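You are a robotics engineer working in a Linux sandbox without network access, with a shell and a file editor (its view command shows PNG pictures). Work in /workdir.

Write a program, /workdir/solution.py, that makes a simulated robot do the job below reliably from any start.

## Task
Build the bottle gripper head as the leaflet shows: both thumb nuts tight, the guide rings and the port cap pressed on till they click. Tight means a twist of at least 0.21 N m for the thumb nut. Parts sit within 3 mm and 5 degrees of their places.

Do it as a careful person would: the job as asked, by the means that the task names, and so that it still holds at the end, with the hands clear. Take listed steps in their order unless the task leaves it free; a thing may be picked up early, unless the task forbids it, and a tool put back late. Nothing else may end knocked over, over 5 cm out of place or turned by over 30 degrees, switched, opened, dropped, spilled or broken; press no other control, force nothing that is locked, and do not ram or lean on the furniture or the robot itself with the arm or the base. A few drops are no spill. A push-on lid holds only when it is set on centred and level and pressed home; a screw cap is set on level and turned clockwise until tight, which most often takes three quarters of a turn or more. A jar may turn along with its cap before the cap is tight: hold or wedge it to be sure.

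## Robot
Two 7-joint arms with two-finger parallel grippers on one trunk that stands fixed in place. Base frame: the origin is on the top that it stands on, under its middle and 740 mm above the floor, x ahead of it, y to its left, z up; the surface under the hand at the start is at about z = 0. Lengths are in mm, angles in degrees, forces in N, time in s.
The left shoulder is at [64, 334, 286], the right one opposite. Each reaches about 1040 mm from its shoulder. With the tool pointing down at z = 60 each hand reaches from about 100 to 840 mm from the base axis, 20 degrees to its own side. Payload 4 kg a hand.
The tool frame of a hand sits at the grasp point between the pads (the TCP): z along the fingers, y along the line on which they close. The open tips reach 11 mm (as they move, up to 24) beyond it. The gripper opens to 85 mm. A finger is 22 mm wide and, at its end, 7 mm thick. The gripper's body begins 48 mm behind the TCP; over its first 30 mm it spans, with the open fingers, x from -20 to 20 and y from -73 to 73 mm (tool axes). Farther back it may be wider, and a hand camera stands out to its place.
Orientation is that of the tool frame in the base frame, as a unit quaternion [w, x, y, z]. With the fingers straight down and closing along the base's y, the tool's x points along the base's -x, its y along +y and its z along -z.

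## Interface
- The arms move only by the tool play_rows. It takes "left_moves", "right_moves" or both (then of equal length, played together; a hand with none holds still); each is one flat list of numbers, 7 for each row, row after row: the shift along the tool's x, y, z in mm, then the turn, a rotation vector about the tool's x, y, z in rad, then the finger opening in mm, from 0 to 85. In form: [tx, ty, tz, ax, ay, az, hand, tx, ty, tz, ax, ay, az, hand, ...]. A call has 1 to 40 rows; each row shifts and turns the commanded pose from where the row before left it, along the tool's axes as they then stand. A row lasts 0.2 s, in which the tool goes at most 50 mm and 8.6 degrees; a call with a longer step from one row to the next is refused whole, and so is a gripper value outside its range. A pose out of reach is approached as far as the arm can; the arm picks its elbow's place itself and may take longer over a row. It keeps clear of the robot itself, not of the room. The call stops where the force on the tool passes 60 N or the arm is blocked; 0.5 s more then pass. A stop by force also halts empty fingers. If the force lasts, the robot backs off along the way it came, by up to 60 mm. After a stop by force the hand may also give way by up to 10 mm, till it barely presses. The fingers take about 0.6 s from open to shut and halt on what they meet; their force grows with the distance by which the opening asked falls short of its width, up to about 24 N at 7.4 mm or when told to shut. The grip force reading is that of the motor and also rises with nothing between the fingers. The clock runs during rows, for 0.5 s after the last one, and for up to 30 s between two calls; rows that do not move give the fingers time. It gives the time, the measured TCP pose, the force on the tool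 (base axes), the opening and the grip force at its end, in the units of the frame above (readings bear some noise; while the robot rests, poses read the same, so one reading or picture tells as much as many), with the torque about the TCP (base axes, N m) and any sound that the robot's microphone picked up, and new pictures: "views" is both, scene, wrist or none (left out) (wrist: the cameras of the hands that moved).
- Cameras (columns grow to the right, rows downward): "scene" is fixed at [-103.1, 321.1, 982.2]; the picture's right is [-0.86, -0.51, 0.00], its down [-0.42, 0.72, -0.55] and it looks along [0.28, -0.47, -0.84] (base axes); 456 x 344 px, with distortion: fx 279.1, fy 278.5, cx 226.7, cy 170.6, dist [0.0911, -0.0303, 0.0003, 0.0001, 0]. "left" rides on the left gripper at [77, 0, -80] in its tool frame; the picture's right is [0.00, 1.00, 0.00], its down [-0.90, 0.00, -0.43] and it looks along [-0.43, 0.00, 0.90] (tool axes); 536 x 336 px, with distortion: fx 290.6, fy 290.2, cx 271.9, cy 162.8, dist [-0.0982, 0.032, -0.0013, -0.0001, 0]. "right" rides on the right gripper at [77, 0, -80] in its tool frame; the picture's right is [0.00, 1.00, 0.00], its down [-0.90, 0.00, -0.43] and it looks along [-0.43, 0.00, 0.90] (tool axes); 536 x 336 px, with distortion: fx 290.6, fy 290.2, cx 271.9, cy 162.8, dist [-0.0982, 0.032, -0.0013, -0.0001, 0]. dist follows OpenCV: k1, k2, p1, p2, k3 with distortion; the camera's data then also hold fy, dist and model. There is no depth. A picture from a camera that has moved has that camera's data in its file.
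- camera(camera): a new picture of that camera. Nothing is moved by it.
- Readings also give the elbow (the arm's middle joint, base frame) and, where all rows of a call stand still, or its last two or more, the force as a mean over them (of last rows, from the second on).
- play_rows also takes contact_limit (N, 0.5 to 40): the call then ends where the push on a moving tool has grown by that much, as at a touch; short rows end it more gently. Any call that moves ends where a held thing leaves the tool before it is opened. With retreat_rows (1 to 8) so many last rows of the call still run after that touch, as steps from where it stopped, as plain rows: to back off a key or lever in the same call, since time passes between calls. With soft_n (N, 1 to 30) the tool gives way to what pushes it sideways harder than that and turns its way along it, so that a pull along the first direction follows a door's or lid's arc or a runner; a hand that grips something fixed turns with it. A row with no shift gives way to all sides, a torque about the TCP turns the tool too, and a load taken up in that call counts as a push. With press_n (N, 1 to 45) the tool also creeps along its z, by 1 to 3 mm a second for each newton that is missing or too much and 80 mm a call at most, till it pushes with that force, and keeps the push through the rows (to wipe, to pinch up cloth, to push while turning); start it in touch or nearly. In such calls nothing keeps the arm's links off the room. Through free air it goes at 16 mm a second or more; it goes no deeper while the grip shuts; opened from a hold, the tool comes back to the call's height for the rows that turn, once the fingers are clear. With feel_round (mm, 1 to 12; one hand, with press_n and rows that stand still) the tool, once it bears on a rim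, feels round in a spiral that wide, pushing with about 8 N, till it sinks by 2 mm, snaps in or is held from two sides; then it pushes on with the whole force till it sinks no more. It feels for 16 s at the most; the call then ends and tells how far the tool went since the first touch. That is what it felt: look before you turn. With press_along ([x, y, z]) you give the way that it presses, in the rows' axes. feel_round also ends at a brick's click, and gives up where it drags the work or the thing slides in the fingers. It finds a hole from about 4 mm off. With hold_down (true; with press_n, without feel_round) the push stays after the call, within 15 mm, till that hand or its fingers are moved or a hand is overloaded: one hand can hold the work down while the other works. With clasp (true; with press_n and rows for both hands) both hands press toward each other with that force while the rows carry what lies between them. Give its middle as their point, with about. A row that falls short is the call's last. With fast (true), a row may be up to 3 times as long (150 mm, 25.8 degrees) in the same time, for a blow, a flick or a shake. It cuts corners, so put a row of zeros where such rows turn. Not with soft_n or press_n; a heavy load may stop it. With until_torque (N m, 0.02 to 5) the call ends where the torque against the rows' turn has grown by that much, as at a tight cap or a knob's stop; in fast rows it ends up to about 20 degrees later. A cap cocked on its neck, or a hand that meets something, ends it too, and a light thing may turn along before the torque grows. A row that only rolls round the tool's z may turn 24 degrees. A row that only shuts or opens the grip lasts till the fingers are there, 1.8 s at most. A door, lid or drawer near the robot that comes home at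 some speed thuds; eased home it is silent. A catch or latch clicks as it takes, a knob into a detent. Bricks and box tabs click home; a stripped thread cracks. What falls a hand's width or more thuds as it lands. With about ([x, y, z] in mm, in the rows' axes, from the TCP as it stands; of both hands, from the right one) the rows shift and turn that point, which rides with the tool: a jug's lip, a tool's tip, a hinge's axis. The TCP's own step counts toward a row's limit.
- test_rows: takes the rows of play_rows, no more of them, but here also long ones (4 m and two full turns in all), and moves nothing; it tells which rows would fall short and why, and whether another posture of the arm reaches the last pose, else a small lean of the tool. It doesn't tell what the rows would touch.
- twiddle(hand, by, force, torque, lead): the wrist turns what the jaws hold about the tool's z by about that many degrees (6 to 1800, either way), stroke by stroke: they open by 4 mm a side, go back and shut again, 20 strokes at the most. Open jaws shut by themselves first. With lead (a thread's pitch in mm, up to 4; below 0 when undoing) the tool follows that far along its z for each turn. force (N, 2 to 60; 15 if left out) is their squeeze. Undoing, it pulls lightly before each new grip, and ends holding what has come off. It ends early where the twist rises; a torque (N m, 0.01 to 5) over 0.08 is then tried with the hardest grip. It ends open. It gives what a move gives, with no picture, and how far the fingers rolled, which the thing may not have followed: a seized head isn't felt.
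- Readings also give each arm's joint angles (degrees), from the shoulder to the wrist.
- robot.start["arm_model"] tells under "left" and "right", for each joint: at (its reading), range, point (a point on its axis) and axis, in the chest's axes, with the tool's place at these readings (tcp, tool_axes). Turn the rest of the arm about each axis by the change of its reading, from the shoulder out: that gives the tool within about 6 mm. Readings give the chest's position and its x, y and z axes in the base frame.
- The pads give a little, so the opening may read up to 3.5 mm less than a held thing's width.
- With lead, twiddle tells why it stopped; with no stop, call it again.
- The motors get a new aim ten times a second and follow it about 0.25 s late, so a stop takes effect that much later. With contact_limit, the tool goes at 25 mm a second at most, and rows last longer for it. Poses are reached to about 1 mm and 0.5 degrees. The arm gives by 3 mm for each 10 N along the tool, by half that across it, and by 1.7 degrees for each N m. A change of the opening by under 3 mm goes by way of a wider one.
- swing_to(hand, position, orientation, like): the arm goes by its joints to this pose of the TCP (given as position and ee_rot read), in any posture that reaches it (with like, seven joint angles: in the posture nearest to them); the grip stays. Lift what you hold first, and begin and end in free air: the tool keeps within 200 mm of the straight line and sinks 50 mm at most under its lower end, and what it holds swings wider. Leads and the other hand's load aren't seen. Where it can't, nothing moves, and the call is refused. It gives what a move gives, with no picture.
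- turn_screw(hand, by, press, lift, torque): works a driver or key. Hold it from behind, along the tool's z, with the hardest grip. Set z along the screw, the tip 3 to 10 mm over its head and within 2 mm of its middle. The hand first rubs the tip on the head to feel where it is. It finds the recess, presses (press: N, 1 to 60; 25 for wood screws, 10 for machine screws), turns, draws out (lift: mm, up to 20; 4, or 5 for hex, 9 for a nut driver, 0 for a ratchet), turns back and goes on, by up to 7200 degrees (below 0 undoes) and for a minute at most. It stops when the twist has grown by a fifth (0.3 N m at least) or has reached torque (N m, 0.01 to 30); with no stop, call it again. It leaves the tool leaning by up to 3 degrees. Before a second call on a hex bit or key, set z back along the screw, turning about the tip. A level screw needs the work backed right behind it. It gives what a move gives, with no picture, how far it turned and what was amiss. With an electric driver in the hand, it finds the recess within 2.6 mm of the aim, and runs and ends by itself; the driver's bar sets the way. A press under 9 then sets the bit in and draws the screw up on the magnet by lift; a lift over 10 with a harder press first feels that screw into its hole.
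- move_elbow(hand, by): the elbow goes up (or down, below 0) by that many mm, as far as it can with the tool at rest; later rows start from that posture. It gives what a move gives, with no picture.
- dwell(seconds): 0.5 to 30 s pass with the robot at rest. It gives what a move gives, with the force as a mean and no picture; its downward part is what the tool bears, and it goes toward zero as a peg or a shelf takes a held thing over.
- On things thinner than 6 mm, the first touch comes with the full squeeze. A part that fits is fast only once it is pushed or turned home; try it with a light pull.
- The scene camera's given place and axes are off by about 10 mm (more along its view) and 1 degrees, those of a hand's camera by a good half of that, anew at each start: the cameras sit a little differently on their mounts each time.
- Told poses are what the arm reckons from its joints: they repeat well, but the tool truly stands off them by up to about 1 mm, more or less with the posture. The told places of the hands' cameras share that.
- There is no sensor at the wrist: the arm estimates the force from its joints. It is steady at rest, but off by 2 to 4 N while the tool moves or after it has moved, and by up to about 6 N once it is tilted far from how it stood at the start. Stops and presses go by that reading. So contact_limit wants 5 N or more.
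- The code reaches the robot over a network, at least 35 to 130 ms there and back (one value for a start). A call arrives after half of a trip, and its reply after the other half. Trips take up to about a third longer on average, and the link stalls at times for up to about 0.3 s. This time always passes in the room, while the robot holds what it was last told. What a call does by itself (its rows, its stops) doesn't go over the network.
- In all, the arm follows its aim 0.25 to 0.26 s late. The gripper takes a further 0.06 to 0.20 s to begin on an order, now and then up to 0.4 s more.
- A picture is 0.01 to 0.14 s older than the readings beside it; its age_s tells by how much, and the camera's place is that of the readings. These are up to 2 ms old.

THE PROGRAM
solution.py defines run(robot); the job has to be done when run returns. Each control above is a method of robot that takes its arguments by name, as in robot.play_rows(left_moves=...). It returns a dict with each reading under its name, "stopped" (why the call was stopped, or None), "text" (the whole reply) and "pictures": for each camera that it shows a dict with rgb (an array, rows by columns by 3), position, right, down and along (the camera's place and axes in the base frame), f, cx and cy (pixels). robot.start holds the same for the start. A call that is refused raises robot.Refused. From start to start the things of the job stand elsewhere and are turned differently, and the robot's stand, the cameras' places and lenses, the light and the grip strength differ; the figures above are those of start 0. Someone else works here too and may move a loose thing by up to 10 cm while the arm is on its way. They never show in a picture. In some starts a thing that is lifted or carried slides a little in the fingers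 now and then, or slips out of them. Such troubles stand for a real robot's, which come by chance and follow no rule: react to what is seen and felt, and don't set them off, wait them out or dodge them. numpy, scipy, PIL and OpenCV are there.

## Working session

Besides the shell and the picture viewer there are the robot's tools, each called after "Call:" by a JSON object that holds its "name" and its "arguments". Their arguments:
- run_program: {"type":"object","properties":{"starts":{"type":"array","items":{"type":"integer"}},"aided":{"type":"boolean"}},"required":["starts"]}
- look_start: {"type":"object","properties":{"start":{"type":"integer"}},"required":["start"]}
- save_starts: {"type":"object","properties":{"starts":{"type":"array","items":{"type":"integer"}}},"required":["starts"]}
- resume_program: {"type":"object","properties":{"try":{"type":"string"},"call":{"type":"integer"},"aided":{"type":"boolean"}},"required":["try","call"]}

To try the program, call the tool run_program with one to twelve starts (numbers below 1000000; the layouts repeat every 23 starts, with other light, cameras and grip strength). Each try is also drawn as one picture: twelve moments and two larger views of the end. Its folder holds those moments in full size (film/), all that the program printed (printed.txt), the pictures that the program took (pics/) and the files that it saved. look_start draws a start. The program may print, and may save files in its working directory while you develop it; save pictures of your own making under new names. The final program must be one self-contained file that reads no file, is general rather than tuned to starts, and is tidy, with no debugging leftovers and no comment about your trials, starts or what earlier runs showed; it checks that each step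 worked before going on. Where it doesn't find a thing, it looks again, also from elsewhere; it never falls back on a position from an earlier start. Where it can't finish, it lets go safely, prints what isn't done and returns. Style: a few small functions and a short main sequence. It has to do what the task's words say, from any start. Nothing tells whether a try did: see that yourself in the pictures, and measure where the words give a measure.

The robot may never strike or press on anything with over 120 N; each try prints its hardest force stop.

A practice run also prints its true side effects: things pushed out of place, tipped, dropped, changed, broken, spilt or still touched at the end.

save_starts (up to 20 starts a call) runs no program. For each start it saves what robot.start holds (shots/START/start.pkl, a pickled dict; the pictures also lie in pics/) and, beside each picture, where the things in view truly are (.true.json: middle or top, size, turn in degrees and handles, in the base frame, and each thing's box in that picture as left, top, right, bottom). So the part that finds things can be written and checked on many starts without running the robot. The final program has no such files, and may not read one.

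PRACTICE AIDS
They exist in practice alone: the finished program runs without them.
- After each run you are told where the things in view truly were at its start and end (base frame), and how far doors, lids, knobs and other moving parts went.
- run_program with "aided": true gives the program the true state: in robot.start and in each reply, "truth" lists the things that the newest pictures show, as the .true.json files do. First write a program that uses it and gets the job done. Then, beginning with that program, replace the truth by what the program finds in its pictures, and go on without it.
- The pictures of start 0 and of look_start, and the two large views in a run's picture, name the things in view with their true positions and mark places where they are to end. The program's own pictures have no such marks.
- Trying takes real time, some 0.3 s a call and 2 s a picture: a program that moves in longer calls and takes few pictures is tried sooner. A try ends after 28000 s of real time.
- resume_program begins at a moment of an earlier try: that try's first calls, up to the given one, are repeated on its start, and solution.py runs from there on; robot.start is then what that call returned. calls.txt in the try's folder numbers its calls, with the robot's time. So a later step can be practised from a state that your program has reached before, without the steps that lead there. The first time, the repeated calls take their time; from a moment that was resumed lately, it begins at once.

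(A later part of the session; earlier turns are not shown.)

```bash
cd /workdir; cat dev/z_debug.py dev/vlib.py dev/fake.py dev/dry.py dev/ed.py dev/lg.sh dev/f.sh; ls runs | tail -30
```

```text
# ================= DEV ONLY
import pickle, time, traceback
np.set_printoptions(precision=1, suppress=True, linewidth=220)
_LOG = open('log.txt', 'w'); _S = dict(t=0, n=0, pic=0, truth=None, job=None, tag='')
def _log(*a):
    print('%6.1f' % _S['t'], *a, file=_LOG, flush=True)
def _hpr(R):
    h, p, r = Rotation.from_matrix(R * [-1, 1, -1]).as_euler('ZYX', degrees=True); return np.array([h, -p, r])
def _show(x):
    if isinstance(x, Thing): return f'<{x.kind.name if x.kind else "thing"} {x.p} {Rotation.from_matrix(x.R).as_euler("ZYX", degrees=True)}>'
    if isinstance(x, Kind): return x.name
    if isinstance(x, Arm): return x.side
    if isinstance(x, View): return 'view'
    if isinstance(x, (tuple, list)): return '(' + ', '.join(map(_show, x[:8])) + ')'
    if isinstance(x, np.ndarray) and x.shape == (3, 3) and abs(x).max() < 1.01: return 'hpr' + str(_hpr(x))
    if isinstance(x, np.ndarray) and x.size > 9: return 'arr'
    if isinstance(x, float): return '%.2f' % x
    return str(x)
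class _Spy:
    def __init__(s, robot): s._r = robot; s.start = robot.start; s.Refused = robot.Refused
    def __getattr__(s, name):
        def call(**kw):
            try: d = getattr(s._r, name)(**kw)
            except Exception as e: _log('REFUSED', name, repr(e)[:300]); raise
            _S['n'] += 1; _S['t'] = d.get('t', _S['t']); _S['truth'] = d.get('truth') or _S['truth']; _S['last'] = d
            if name == 'camera': return d
            side = kw.get('hand') or ('left' if 'left_moves' in kw else 'right')
            w, x, y, z = d[side + '_ee_rot']; rows = kw.get(side + '_moves', [])
            extra = [l for l in d['text'].split('\n') if l.strip() and not l.startswith(('left_', 'right_', 'chest', 't:')) and 'joints allow' not in l and 'changed by as much' not in l]
            _log('   #%d' % _S['n'], side[0], name[:5], len(rows) // 7, {k: v for k, v in kw.items() if np.isscalar(v) and k != 'hand'} or '', np.array(d[side + '_position']),
                 _hpr(Rotation.from_quat([x, y, z, w]).as_matrix()), 'w', d[side + '_grip_width'], 'F', np.array(d[side + '_ft_force']), 'Tz', d[side + '_ft_torque'][2],
                 'j3 %.0f' % d[side + '_joint angles'][2], 'f%.0f' % d[side + '_finger_force'], 'STOP' if d['stopped'] else '', ' | '.join(extra)[:330])
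            return d
        return call
def _trace(cls, name):
    f = getattr(cls, name)
    def g(self, *a, **k):
        if name in ('mount', 'pick', 'insert', 'tighten', 'set_down', 'survey', 'search', 'find', 'inspect', 'recover'): _log(name.upper(), _show(a)); _S['tag'] = name
        c = time.process_time()
        try: r = f(self, *a, **k)
        except (Trouble, DeadEnd) as e: _log('TROUBLE in', name, e); raise
        if name in ('plan', 'search'): _log('  ', name, '->', _show(r), 'cpu %.1f' % (time.process_time() - c))
        return r
    setattr(cls, name, g)
for _n in ('mount', 'pick', 'insert', 'tighten', 'set_down', 'survey', 'plan', 'confirm', 'find', 'search', 'inspect', 'recover'):
    if hasattr(Job, _n): _trace(Job, _n)
_trace(Scene, 'route')
_fit = fit
def fit(thing, views, spread, masked=True):
    r = _fit(thing, views, spread, masked)
    import sys
    who = sys._getframe(1).f_code.co_name
    if who in ('fit_round', 'fit_plate'): who = sys._getframe(2).f_code.co_name
    if who not in ('<listcomp>', 'likeness', 'find_parts', 'calibrate', 'find_manifold', 'find_plate', 'find_leaflet'):
        _log('   fit in', who, _show(thing), 'moved', thing.local(r[0].p), Rotation.from_matrix(thing.R.T @ r[0].R).as_rotvec(degrees=True), 'share %.2f' % r[1])
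    return r
_picture = Arm.picture
def _pic(self):
    v = _picture(self); d = _S['last']; c = self.camera; _S['pic'] += 1; sc = _S['job'].scene
    name = 'v%03d' % _S['pic']; _log('   picture', name, '#%d' % _S['n'], _S['tag'])
    pic = dict(d['pictures'][self.side]); pic['rgb'] = cv2.imencode('.png', pic['rgb'])[1]
    pickle.dump(dict(pic=pic, p=self.hand.p, R=self.hand.R, width=self.width, side=self.side, truth=d.get('truth'), cam=(c.shift, c.twist, c.tint), tag=_S['tag'],
                     held=self.held and (self.held.kind.name, self.held.p, self.held.R), head=sc.head and (sc.head.p, sc.head.R, sc.head.shape.lathes, sc.head.shape.boxes),
                     loose=[(t.kind.name, t.p, t.R) for t in sc.loose], fixed=[(t.p, t.R) for t in sc.fixed[1:]]), open(name + '.pkl', 'wb'))
    return v
Arm.picture = _pic
_init = Job.__init__
def _new(self, robot): _init(self, robot); _S['job'] = self
Job.__init__ = _new
_run = run
def run(robot):
    t0 = time.time()
    try: _run(_Spy(robot))
    except Exception: _log(traceback.format_exc()); print(traceback.format_exc()[-600:])
    print('sim %.0f s, real %.0f s, cpu %.0f s, calls %d' % (_S['t'], time.time() - t0, time.process_time(), _S['n']))
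"""dev helper: loads the program's pieces and stored views"""
import glob, pickle, json, time, sys, os
_src = ''.join(open(f).read() for f in sorted(glob.glob('/workdir/dev/p[0-9]_*.py')))
open('/tmp/_all.py', 'w').write(_src)
exec(compile(_src, '/tmp/_all.py', 'exec'))
np.set_printoptions(precision=2, suppress=True, linewidth=200)
TRUTH = json.load(open('/workdir/dev/truth.json'))
def load(f, cam):
    d = pickle.load(open(f, 'rb')); v = View(d['pic'], cam, Thing(None, d['p'], d['R']), d.get('width', 85.2)); v.name = f.split('/')[-1][:-4]; v.d = d; return v
def camera_from(x):
    c = Camera(); c.shift = np.array(x[:3]); c.twist = Rotation.from_rotvec(x[3:]).as_matrix(); return c
def survey_views(k, cams=None):
    d = glob.glob(f'/workdir/runs/00[678]_start{k}')[0]; cams = cams or [Camera(), Camera()]
    return [[load(f'{d}/s{s}{i}.pkl', c) for i in range(8)] for s, c in zip('lr', cams)]
def overlay(things, v, cell=440, crop=True, gamma=.7, show_mask=None):
    uv = np.vstack([v.project(t.world(t.shape.edges(t.local(v.eye))[0])) for t in things])
    u = uv[(uv[:, 0] > 0) & (uv[:, 0] < 536) & (uv[:, 1] > 0) & (uv[:, 1] < 336)]
    if crop and len(u): c = (u.min(0) + u.max(0)) / 2; z = cell / ((u.max(0) - u.min(0)).max() + 24); size = (cell, cell)
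    else: c = np.array([268, 168]); z = cell / 536; size = (cell, int(336 * z))
    A = np.array([[z, 0, size[0] / 2 - z * c[0]], [0, z, size[1] / 2 - z * c[1]]])
    im = (255 * (v.rgb / 255.) ** gamma).astype(np.uint8)
    if show_mask: im[~v.mask(show_mask), 0] //= 2
    im = cv2.warpAffine(im, A, size, flags=cv2.INTER_CUBIC)
    for p in u: cv2.circle(im, tuple(int(round(a)) for a in A @ [*p, 1]), 1, (0, 255, 255), -1)
    cv2.putText(im, getattr(v, 'name', ''), (2, 12), 0, .45, (255, 0, 0)); return im
def sheet(ims, cols, out='/workdir/view/a.png'):
    ims = list(ims)
    while len(ims) % cols: ims.append(np.zeros_like(ims[0]))
    cv2.imwrite(out, np.vstack([np.hstack(ims[i:i + cols]) for i in range(0, len(ims), cols)])[:, :, ::-1])
KINDS={k.name:k for k in (RING,BELL,NUT,LINER,CAP,GUIDE,PLATE)}
def stored(k):
    S=pickle.load(open('/workdir/dev/cams.pkl','rb')); cams=[]
    for s in 'lr':
        c=Camera(); c.shift,c.twist,c.tint,c.pts=S[k,s]; cams.append(c)
    return cams
def hpr(R): return Rotation.from_matrix(R).as_euler('ZYX',degrees=True)
def vload(f):
    """a view saved by z_debug"""
    d=pickle.load(open(f,'rb')); pic=dict(d['pic']); pic['rgb']=cv2.imdecode(pic['rgb'],1); c=Camera(); c.shift,c.twist,c.tint=d['cam']
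    v=View(pic,c,Thing(None,d['p'],d['R']),d['width']); v.name=f.split('/')[-1][:-4]; v.d=d
    v.held=d['held'] and KINDS[d['held'][0]].at(*d['held'][1:]).out_of(v.hand)
    v.head=d['head'] and Thing(Shape(*d['head'][2:]),*d['head'][:2]); v.loose=[KINDS[n].at(p,R) for n,p,R in d['loose']]
    return v
"""kinematic stand-in robot for planner tests"""
class FakeRobot:
    class Refused(Exception): pass
    def __init__(s):
        s.start={'left_position':[456.6,-54.3,378.1],'left_ee_rot':[0,0,1,0],'left_grip_width':85.,'left_ft_torque':[0,0,0],'right_ft_torque':[0,0,0],'right_position':[435.1,-643.8,310.9],'right_ee_rot':[0,0,1,0],'right_grip_width':85.}
def job_for(k):
    import os
    job=Job(FakeRobot()); f=f'/tmp/scene{k}.pkl'
    cams=stored(k); job.views=sum(survey_views(k,cams),[])
    for a,c in zip(job.arms,cams): a.camera=c
    if os.path.exists(f):
        d=pickle.load(open(f,'rb')); sc=job.scene
        sc.head=Thing(MANIFOLD,*d['head']); sc.fixed+=[Thing(LEAFLET,*x) for x in d['leaf']]; sc.loose=[KINDS[n].at(p,R) for n,p,R in d['loose']]; sc.clutter=d['clutter']
    else:
        job.take_in(np.vstack([c.pts for c in cams])); sc=job.scene
        pickle.dump(dict(head=(sc.head.p,sc.head.R),leaf=[(t.p,t.R) for t in sc.fixed[1:]],loose=[(t.kind.name,t.p,t.R) for t in sc.loose],clutter=sc.clutter),open(f,'wb'))
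    L,R=job.arms; L.hand=Thing(None,*L.pose(L.mirrored(*SURVEY[-1]))); R.hand=Thing(None,*R.pose(R.mirrored(*SURVEY[0]))); job.busy=R
    return job
def job_at(run, n):
    """the scene as it was at a saved picture"""
    k=int(run.split('start')[1])%23; job=job_for(k); v=vload(f'/workdir/runs/{run}/v{n:03d}.pkl'); sc=job.scene
    sc.head,sc.loose=v.head,v.loose; sc.fixed[1:]=[Thing(LEAFLET,*x) for x in v.d['fixed']]
    for a in job.arms: a.hand=Thing(None,*a.pose(a.mirrored(90,360,400,180,0)))
    job.busy=job.arms[v.d['side']=='right']; job.busy.hand=v.hand
    return job,v
def why(sc,arm,p,R,opening,load=None):
    hand=hand_spheres(opening); c=p+hand[:,:3]@R.T; j,l=arm.posture(p[None],R[None])
    names=['head','trunk','mast','leaf'][:2+len(sc.fixed)]+[t.kind.name for t in sc.loose]
    g=[(n,round(float((t.distance(c)-hand[:,3]).min()),1)) for n,t in zip(names,[sc.head,arm.trunk,*sc.fixed,*sc.loose])]
    return [x for x in g if x[1]<6],'links',[round(float(t.distance(l).min()-50)) for t in sc.fixed],'j',j[0].round()
exec(open('dev/vlib.py').read()); exec(open('dev/fake.py').read())
import re
def gname(g):
    pitch=round(np.degrees(np.arcsin(g.R.T[0,2]))); x,y,_=g.R.T@(tip_reach(grip_width(g))*UP-g.p)
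    return f'{pitch or ""}'+('' if abs(x)<5.1 else 'x')+('' if abs(y)<1 else 'w')
def dry(job,kind,seat,out):
    sc=job.scene; s=kind.name.split()[0][:3]
    def go(arm,p,R):
        if job.busy is not arm:
            b=job.busy; q=b.pose(b.mirrored(90,360,400,180,0)); sc.route(b,*q); b.hand=Thing(None,*q); job.busy=arm
        try: sc.route(arm,p,R)
        except Trouble: out.append(f'NOWAY{arm.stance(arm.hand.p,arm.hand.R).round()}->{arm.stance(p,R).round()}')
        arm.hand=Thing(None,p,R)
    try:
        for leg in range(4):
            rise=kind.entry-seat[2]-kind.short+55
            part,arm,grip,spot=job.plan(sc.stock(kind),job.seat(kind,seat),rise)
            c,h,wi,wo=job.best_pose(arm,grip,levelled(part),HOVER,part,True); arm.width=grip_width(grip)+10; go(arm,h.p+wi+HOVER*UP,h.R); arm.hand=Thing(None,h.p+wo+HOVER*UP,h.R)
            sc.loose.remove(part); arm.held=grip; arm.opening=0; arm.width=grip_width(grip)
            c2,h,*_=job.best_pose(arm,grip,above(spot) if spot else job.seat(kind,seat),HOVER if spot else rise); go(arm,h.p+(HOVER if spot else rise)*UP,h.R); arm.held=None
            s+=f':{arm.side[0]}{gname(grip)}{"i" if wi.any() else ""}{"o" if wo.any() else ""}({c:.0f},{c2:.0f})'
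            if spot is None: break
            sc.loose.append(spot)
    except Trouble as e: s+=':'+str(e); job.busy.held=None
    return s
if __name__=='__main__' and len(sys.argv)>1:
  for k in map(int,sys.argv[1:]):
    job=job_for(k); sc=job.scene; out=[]; t0=time.time()
    for o in TRUTH[str(k)]:
        if o['name'] in KINDS and not any(np.hypot(*(p.p[:2]-o['centre'][:2]))<10 for p in sc.loose): sc.loose.append(KINDS[o['name']].at([*o['centre'][:2],0]))
    for kind in (RING,BELL,PLATE,NUT,LINER,GUIDE,CAP):
        for seat in kind.seats:
            s=dry(job,kind,seat,out)
            sc.head.shape=sc.head.shape.plus(kind.shape,seat)
            if not re.fullmatch(r'\w+:[lr]-?(7|14|22)?\([012],[012]\)',s) or kind is PLATE: out.append(s)
    print(k,'%.0fs'%(time.time()-t0),' '.join(out),flush=True)
def sub(f,a,b):
    f='/workdir/dev/'+f if '/' not in f else f
    s=open(f).read(); assert s.count(a)==1,(f,s.count(a),a); open(f,'w').write(s.replace(a,b))
def between(f,a,b,new):
    f='/workdir/dev/'+f if '/' not in f else f
    s=open(f).read(); i=s.index(a); j=s.index(b,i+1) if b else len(s); open(f,'w').write(s[:i]+new+s[j:])
#!/bin/bash
# lg.sh run 'from-pattern' lines
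grep -m1 -A$3 "$2" runs/$1/log.txt | sed 's/stops so far: [0-9]*, the hardest at [0-9]* N//; s/{.contact_limit.: \([0-9]*\)}/cl\1/; s/play_ //; s/  */ /g; s/ Tz [-0-9.]*//; s/the commanded pose is now the measured one//; s/ \[0\. 0\. 0\.\]//g' | cut -c1-${4:-190}
#!/bin/bash
sed 's/stops so far: [0-9]*, the hardest at [0-9]* N//; s/{.contact_limit.: \([0-9]*\)}/cl\1/; s/play_ //; s/  */ /g; s/ Tz [-0-9.]*//; s/the commanded pose is now the measured one//; s/ \[0\. 0\. 0\.\]//g' | grep -v "picture v\|TROUBLE in mount" | cut -c1-${1:-180}
023_start4
023_start5
023_start7
023_start8
023_start9
024_start11
025_start16
026_start16
027_start16
028_start16
029_start11
029_start12
029_start14
029_start15
029_start16
029_start17
029_start18
029_start5
029_start6
029_start7
029_start8
029_start9
030_start11
030_start12
030_start15
030_start16
030_start2
030_start6
030_start8
030_start9
```

```bash
cd /workdir; dev/lg.sh 029_start5 "MOUNT (clamp" 40 200 | grep -v "picture v"; echo; dev/lg.sh 029_start12 "MOUNT (clamp" 60 200 | grep -v "picture v" | tail -32; cat /tmp/x*.py | head -80
```

```text
 274.6 MOUNT (clamp plate, [ 0. 0. 59.5])
 274.6 plan -> (<clamp plate [340.1 379.8 13.1] [89.9 0. -0.2]>, right, <clamp plate [40.5 0. 26.7] [180. 7. 180.]>, None) cpu 1.6
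 274.6 PICK (<clamp plate [340.1 379.8 13.1] [89.9 0. -0.2]>, right, <clamp plate [40.5 0. 26.7] [180. 7. 180.]>)
 277.9 #148 r 3 [ 60.9 -690. 400.1] [90. 0.2 0. ] w 67.9 F [ 1.1 -0.3 -1.7] j3 2 f0 
 283.2 #149 l 20 [ 64.7 691. 399. ] [-90.3 0.2 -0.1] w 54.7 F [-0.4 -0.2 -0.9] j3 49 f0 
 284.0 #150 l 1 [ 60.6 689.7 400.1] [-90. -0.2 0. ] w 54.7 F [-0.2 -0.2 -0.3] j3 50 f0 
 292.0 #151 r 36 [341.1 336.9 104.4] [-90.3 -6.8 0.1] w 67.9 F [ 0.1 -0.1 -0.8] j3 -43 f0 
 292.0 fit in confirm <clamp plate [340.1 379.8 13.1] [89.9 0. -0.2]> moved [-1.2 -0.2 0.4] [ 0.1 0.2 -0.1] share 0.83
 294.1 #153 r 1 cl10 [340.9 334.7 70.2] [-90.3 -7.1 -0. ] w 67.9 F [ 0.5 -1.4 -1.2] j3 -42 f0 
 296.2 #154 r 1 cl8 [339.8 335.4 33.4] [-89.7 -6.6 0. ] w 67.9 F [ 1.3 1.2 -1.3] j3 -41 f0 
 297.7 #155 r 3 [340.1 335.4 33.8] [-89.8 -6.8 0. ] w 58.1 F [ 0.3 0.8 -0.5] j3 -41 f36 
 299.1 #156 r 3 [339.8 335.6 104.3] [-90.2 -6.4 -0.1] w 58.1 F [-0.3 0.3 -2.3] j3 -43 f37 
 299.1 INSERT (right, [ 0. 0. 59.5])
 300.9 #157 r 6 [304.9 206.6 198.8] [-89.7 -7.2 -0.2] w 58.1 F [ 0.5 0.5 -1.2] j3 -49 f37 
 300.9 fit in check_grip <clamp plate [304.6 249.9 178.7] [90. -0.2 0.1]> moved [0.3 0.3 0.7] [-0.5 0.1 -0.2] share 0.73
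 300.9 fit in measure_head <thing [214.5 250.1 0. ] [-90. 0. 0.]> moved [ 0.8 -0.5 0. ] [ 0. 0. -0.] share 0.76
 302.4 #159 r 3 [214.3 205.8 173.2] [-89.8 -7. 0. ] w 58.1 F [-0.3 0.4 -4.3] j3 -48 f37 
 303.1 #160 r 1 [214.5 207.3 146.3] [-89.8 -7. -0.1] w 58.1 F [-0.9 1.9 -2.7] j3 -47 f37 
 303.9 #161 r 1 [214.4 205.8 148.2] [-89.8 -7.3 0. ] w 58.1 F [ 0.8 1.2 -3.4] j3 -47 f37 
 308.1 #162 r 16 cl8 [214.2 204.9 90.8] [-89.7 -7.1 -0.1] w 58.1 F [-0.3 1.5 -1.5] j3 -43 f38 STOP 
 309.9 #163 r 3 [214.3 204.9 90.8] [-89.7 -7.1 -0.1] w 68.4 F [ 0.7 1.4 -0.5] j3 -43 f0 
 311.1 #164 r 3 [214.3 205.3 161.4] [-89.7 -7.2 -0.1] w 68.4 F [-0.2 1.7 -1.6] j3 -47 f0 
 311.1 INSPECT (clamp plate, [ 0. 0. 59.5])
 311.1 fit in inspect <clamp plate [214. 249.3 59.5] [-90.1 0. 0. ]> moved [ 0.2 -0.4 1.5] share 0.24
 311.1 MOUNT (thumb nut, [-147. 0. 65.5])
 311.1 plan -> (<thumb nut [296.8 0.7 0. ]>, right, <thumb nut [-8.9 0. 39.3] [180. 14. 180.]>, None) cpu 1.3
 311.1 PICK (<thumb nut [296.8 0.7 0. ]>, right, <thumb nut [-8.9 0. 39.3] [180. 14. 180.]>)
 314.3 #166 r 3 [214. 205.3 160.6] [-89.7 -7.1 -0.1] w 38.4 F [-0.4 0.1 -1.1] j3 -47 f0 
 316.7 #167 r 9 [295.4 -0.4 111.1] [-130.2 -13.9 -0.1] w 38.4 F [1.1 1.3 0.4] j3 -30 f0 
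 316.7 fit in confirm <thumb nut [296.8 0.7 0. ]> moved [-0.3 -0.3 0. ] share 0.81
 319.1 #169 r 1 cl10 [296.3 0.3 74.2] [-130.1 -13.9 0. ] w 38.4 F [ 0.4 0.5 -0.5] j3 -22 f0 
 321.0 #170 r 1 cl8 [296.9 -0.5 40.6] [-130. -13.9 0. ] w 38.4 F [ 0.5 0.8 -1.5] j3 -10 f0 
 322.6 #171 r 3 [296.7 -0.5 41. ] [-130.1 -13.9 0.1] w 27.6 F [ 1.5 2. -0.4] j3 -10 f37 
 323.8 #172 r 3 [295.1 -1.3 110.6] [-129.7 -14.1 -0.1] w 27.6 F [-0.1 0.6 -2.4] j3 -31 f37 
 323.8 INSERT (right, [-147. 0. 65.5])
 327.5 #173 r 14 [215. 396.1 172.7] [-90.1 -13.8 0.1] w 27.6 F [-0.7 1.8 -0.7] j3 -43 f37 

 338.4 #167 l 1 cl8 [481.2 278.9 20.7] [-179.9 -0.3 0.1] w 68.2 F [ 0. -0.1 1.5] j3 -4 f0 
 340.0 #168 l 3 [481.3 279. 20.7] [-179.9 -0.5 0.1] w 58.1 F [-0.3 -0.5 3. ] j3 -4 f35 
 341.2 #169 l 3 [480.8 279.6 92.5] [179.5 -0.5 0.1] w 58.1 F [-0.1 0.2 -1.8] j3 -5 f35 
 341.2 INSERT (left, [ 0. 0. 59.5])
 346.2 #170 l 21 [ 355.3 -101.5 194. ] [90.3 0.3 0.3] w 58.1 F [-0.6 1.3 -0.5] j3 -30 f35 
 347.0 #171 l 1 [ 354.8 -100.1 198.9] [90.4 0. 0.3] w 58.1 F [-1. -0.1 -1.3] j3 -30 f34 
 347.0 fit in check_grip <clamp plate [354.7 -99.4 179.3] [-89.7 0.1 -0. ]> moved [-1.1 -0.1 -2. ] [ 0.1 0.7 -0. ] share 0.82
 347.0 fit in measure_head <thing [264.4 -99.8 0. ] [-89.9 0. 0. ]> moved [-0.5 1. 0. ] [0. 0. 0.1] share 0.65
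 348.5 #173 l 3 [ 265.9 -100.9 174.6] [90. -1.1 0.3] w 58.1 F [-0.3 -0.2 -1.2] j3 -30 f35 
 349.2 #174 l 1 [ 264.9 -100.9 148.3] [90.4 -1.1 0.4] w 58.1 F [-0.1 0.6 -0.7] j3 -29 f35 
 350.0 #175 l 1 [ 265.3 -100.1 148.8] [90.4 -0.4 0.6] w 58.1 F [ 0.1 0.2 -0.8] j3 -29 f35 
 353.9 #176 l 15 cl8 [ 266.1 -100.9 92.2] [90.2 -1.4 0.4] w 58.1 F [-1.5 0.7 -1.1] j3 -27 f35 STOP 
 355.2 #177 l 3 [ 266.8 -101.4 92.2] [90.2 -1.2 0.4] w 68.2 F [-0.5 0.5 1.1] j3 -27 f0 
 356.6 #178 l 3 [ 266.9 -101. 162.1] [90.2 -1.3 0.5] w 68.2 F [-0.9 -0.2 0.8] j3 -30 f0 
 356.6 INSPECT (clamp plate, [ 0. 0. 59.5])
 356.6 fit in inspect <clamp plate [265.4 -99.3 59.5] [-89.8 0. 0. ]> moved [-0.2 -0. 1.3] share 0.34
 356.6 MOUNT (thumb nut, [-147. 0. 65.5])
 356.6 plan -> (<thumb nut [ 435.5 -260.4 0. ]>, left, <thumb nut [ 0. 0. 38.4] [180. 0. 180.]>, None) cpu 1.2
 356.6 PICK (<thumb nut [ 435.5 -260.4 0. ]>, left, <thumb nut [ 0. 0. 38.4] [180. 0. 180.]>)
 359.5 #180 l 3 [ 266.8 -101.1 161.8] [90.2 -1.2 0.4] w 38.2 F [-1. -0.3 1.1] j3 -30 f0 
 361.8 #181 l 8 [ 435.5 -260.7 108.6] [90.2 0.2 0.1] w 38.2 F [0.3 1.1 1.5] j3 -24 f0 
 361.8 fit in confirm <thumb nut [ 435.5 -260.4 0. ]> moved [-0.8 -0.3 0. ] share 0.68
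 364.2 #183 l 1 cl10 [ 435. -260. 73.2] [90.2 0.2 -0. ] w 38.2 F [-0.2 0.8 1.3] j3 -23 f0 
 366.1 #184 l 1 cl8 [ 435.2 -261.2 38.8] [89.7 -0.2 -0.4] w 38.2 F [-0.8 0.8 -0.1] j3 -23 f0 
 367.5 #185 l 3 [ 435.2 -261.3 39. ] [89.7 -0.2 -0.4] w 27.7 F [-1.2 0.8 -0.1] j3 -23 f35 
 368.8 #186 l 3 [ 433.8 -260.8 107.3] [90.2 -0.2 0.2] w 27.7 F [ 0.1 -0.6 -0.5] j3 -23 f35 
 368.8 INSERT (left, [-147. 0. 65.5])
 371.8 #187 l 11 [265.5 48.1 173.2] [90.2 0.2 -0.5] w 27.7 F [-1.1 -1.3 0.8] j3 -32 f35 
 371.8 fit in check_grip <thumb nut [265.8 49. 134.2] [ 0.5 -0.1 0.4]> moved [-0.1 -0.6 0. ] [-1.2 -0. 0. ] share 0.81
 371.8 fit in measure_head <thing [265.4 -99.3 0. ] [-89.8 0. 0. ]> moved [-0.3 0.3 0. ] share 0.56
 372.9 #189 l 1 [264.9 46.5 145.7] [89.7 -0.3 -0.2] w 27.7 F [-0.2 -0.3 1. ] j3 -31 f35 
 373.6 #190 l 1 [264.6 47.5 120.3] [89.7 -0.6 -0.6] w 27.7 F [-0.6 -0.6 -0.2] j3 -29 f35 

def _plate():
    t=[o for o in (_S['last'].get('truth') or []) if 'plate' in o['name']]
    return (t[0]['centre'], t[0].get('tilt'), t[0]['foot_top_z']) if t else None
def _run(robot):
    global BRUSH
    job=Job(robot); job.survey(); sc=job.scene; res=[]
    for cycle in range(4):
        try:
            if not sc.stock(PLATE): job.find(PLATE)
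            plate=sc.stock(PLATE)[0]
            BRUSH = 1.7 + 7*(plate.hulls()[0][:,2].min()>10)
            part,arm,grip,spot=job.plan([plate],None,0)
            job.pick(part,arm,grip); t0=_S['t']; res.append(f'\n[{BRUSH:.0f} w{arm.width:.1f} z{part.p[2]:.0f}]')
            grip=levelled(arm.held.out_of(arm.hand)).within(arm.hand)
            c,hand,*_=job.best_pose(arm,grip,above(spot),HOVER)
            job.travel(arm,hand.p+HOVER*UP,hand.R)
            for i in range(6):
                v=arm.picture(); p=arm.held.out_of(arm.hand); seen,share=fit(p,[v],[2,2,2,2,2,0.5])
                res.append('%.0fs:%.1f/%.0f'%(_S['t']-t0,p.local(seen.p)[2],angle_between(p.R,seen.R)))
                for d in ([30,0,60],[-30,0,60],[0,0,0]):
                    arm.line(hand.p+HOVER*UP+d,hand.R,step=20)
            job.set_down(arm,[spot])
        except Trouble as t:
            res.append('%s@%.0f'%('SLIP' if 'slipped' in str(t) else t,_S['t']-t0))
            if t.lost: job.hunches.append(t.lost.p); job.search(t.lost.kind,2*[t.lost.p],looks=2)
    print(' '.join(res))
```

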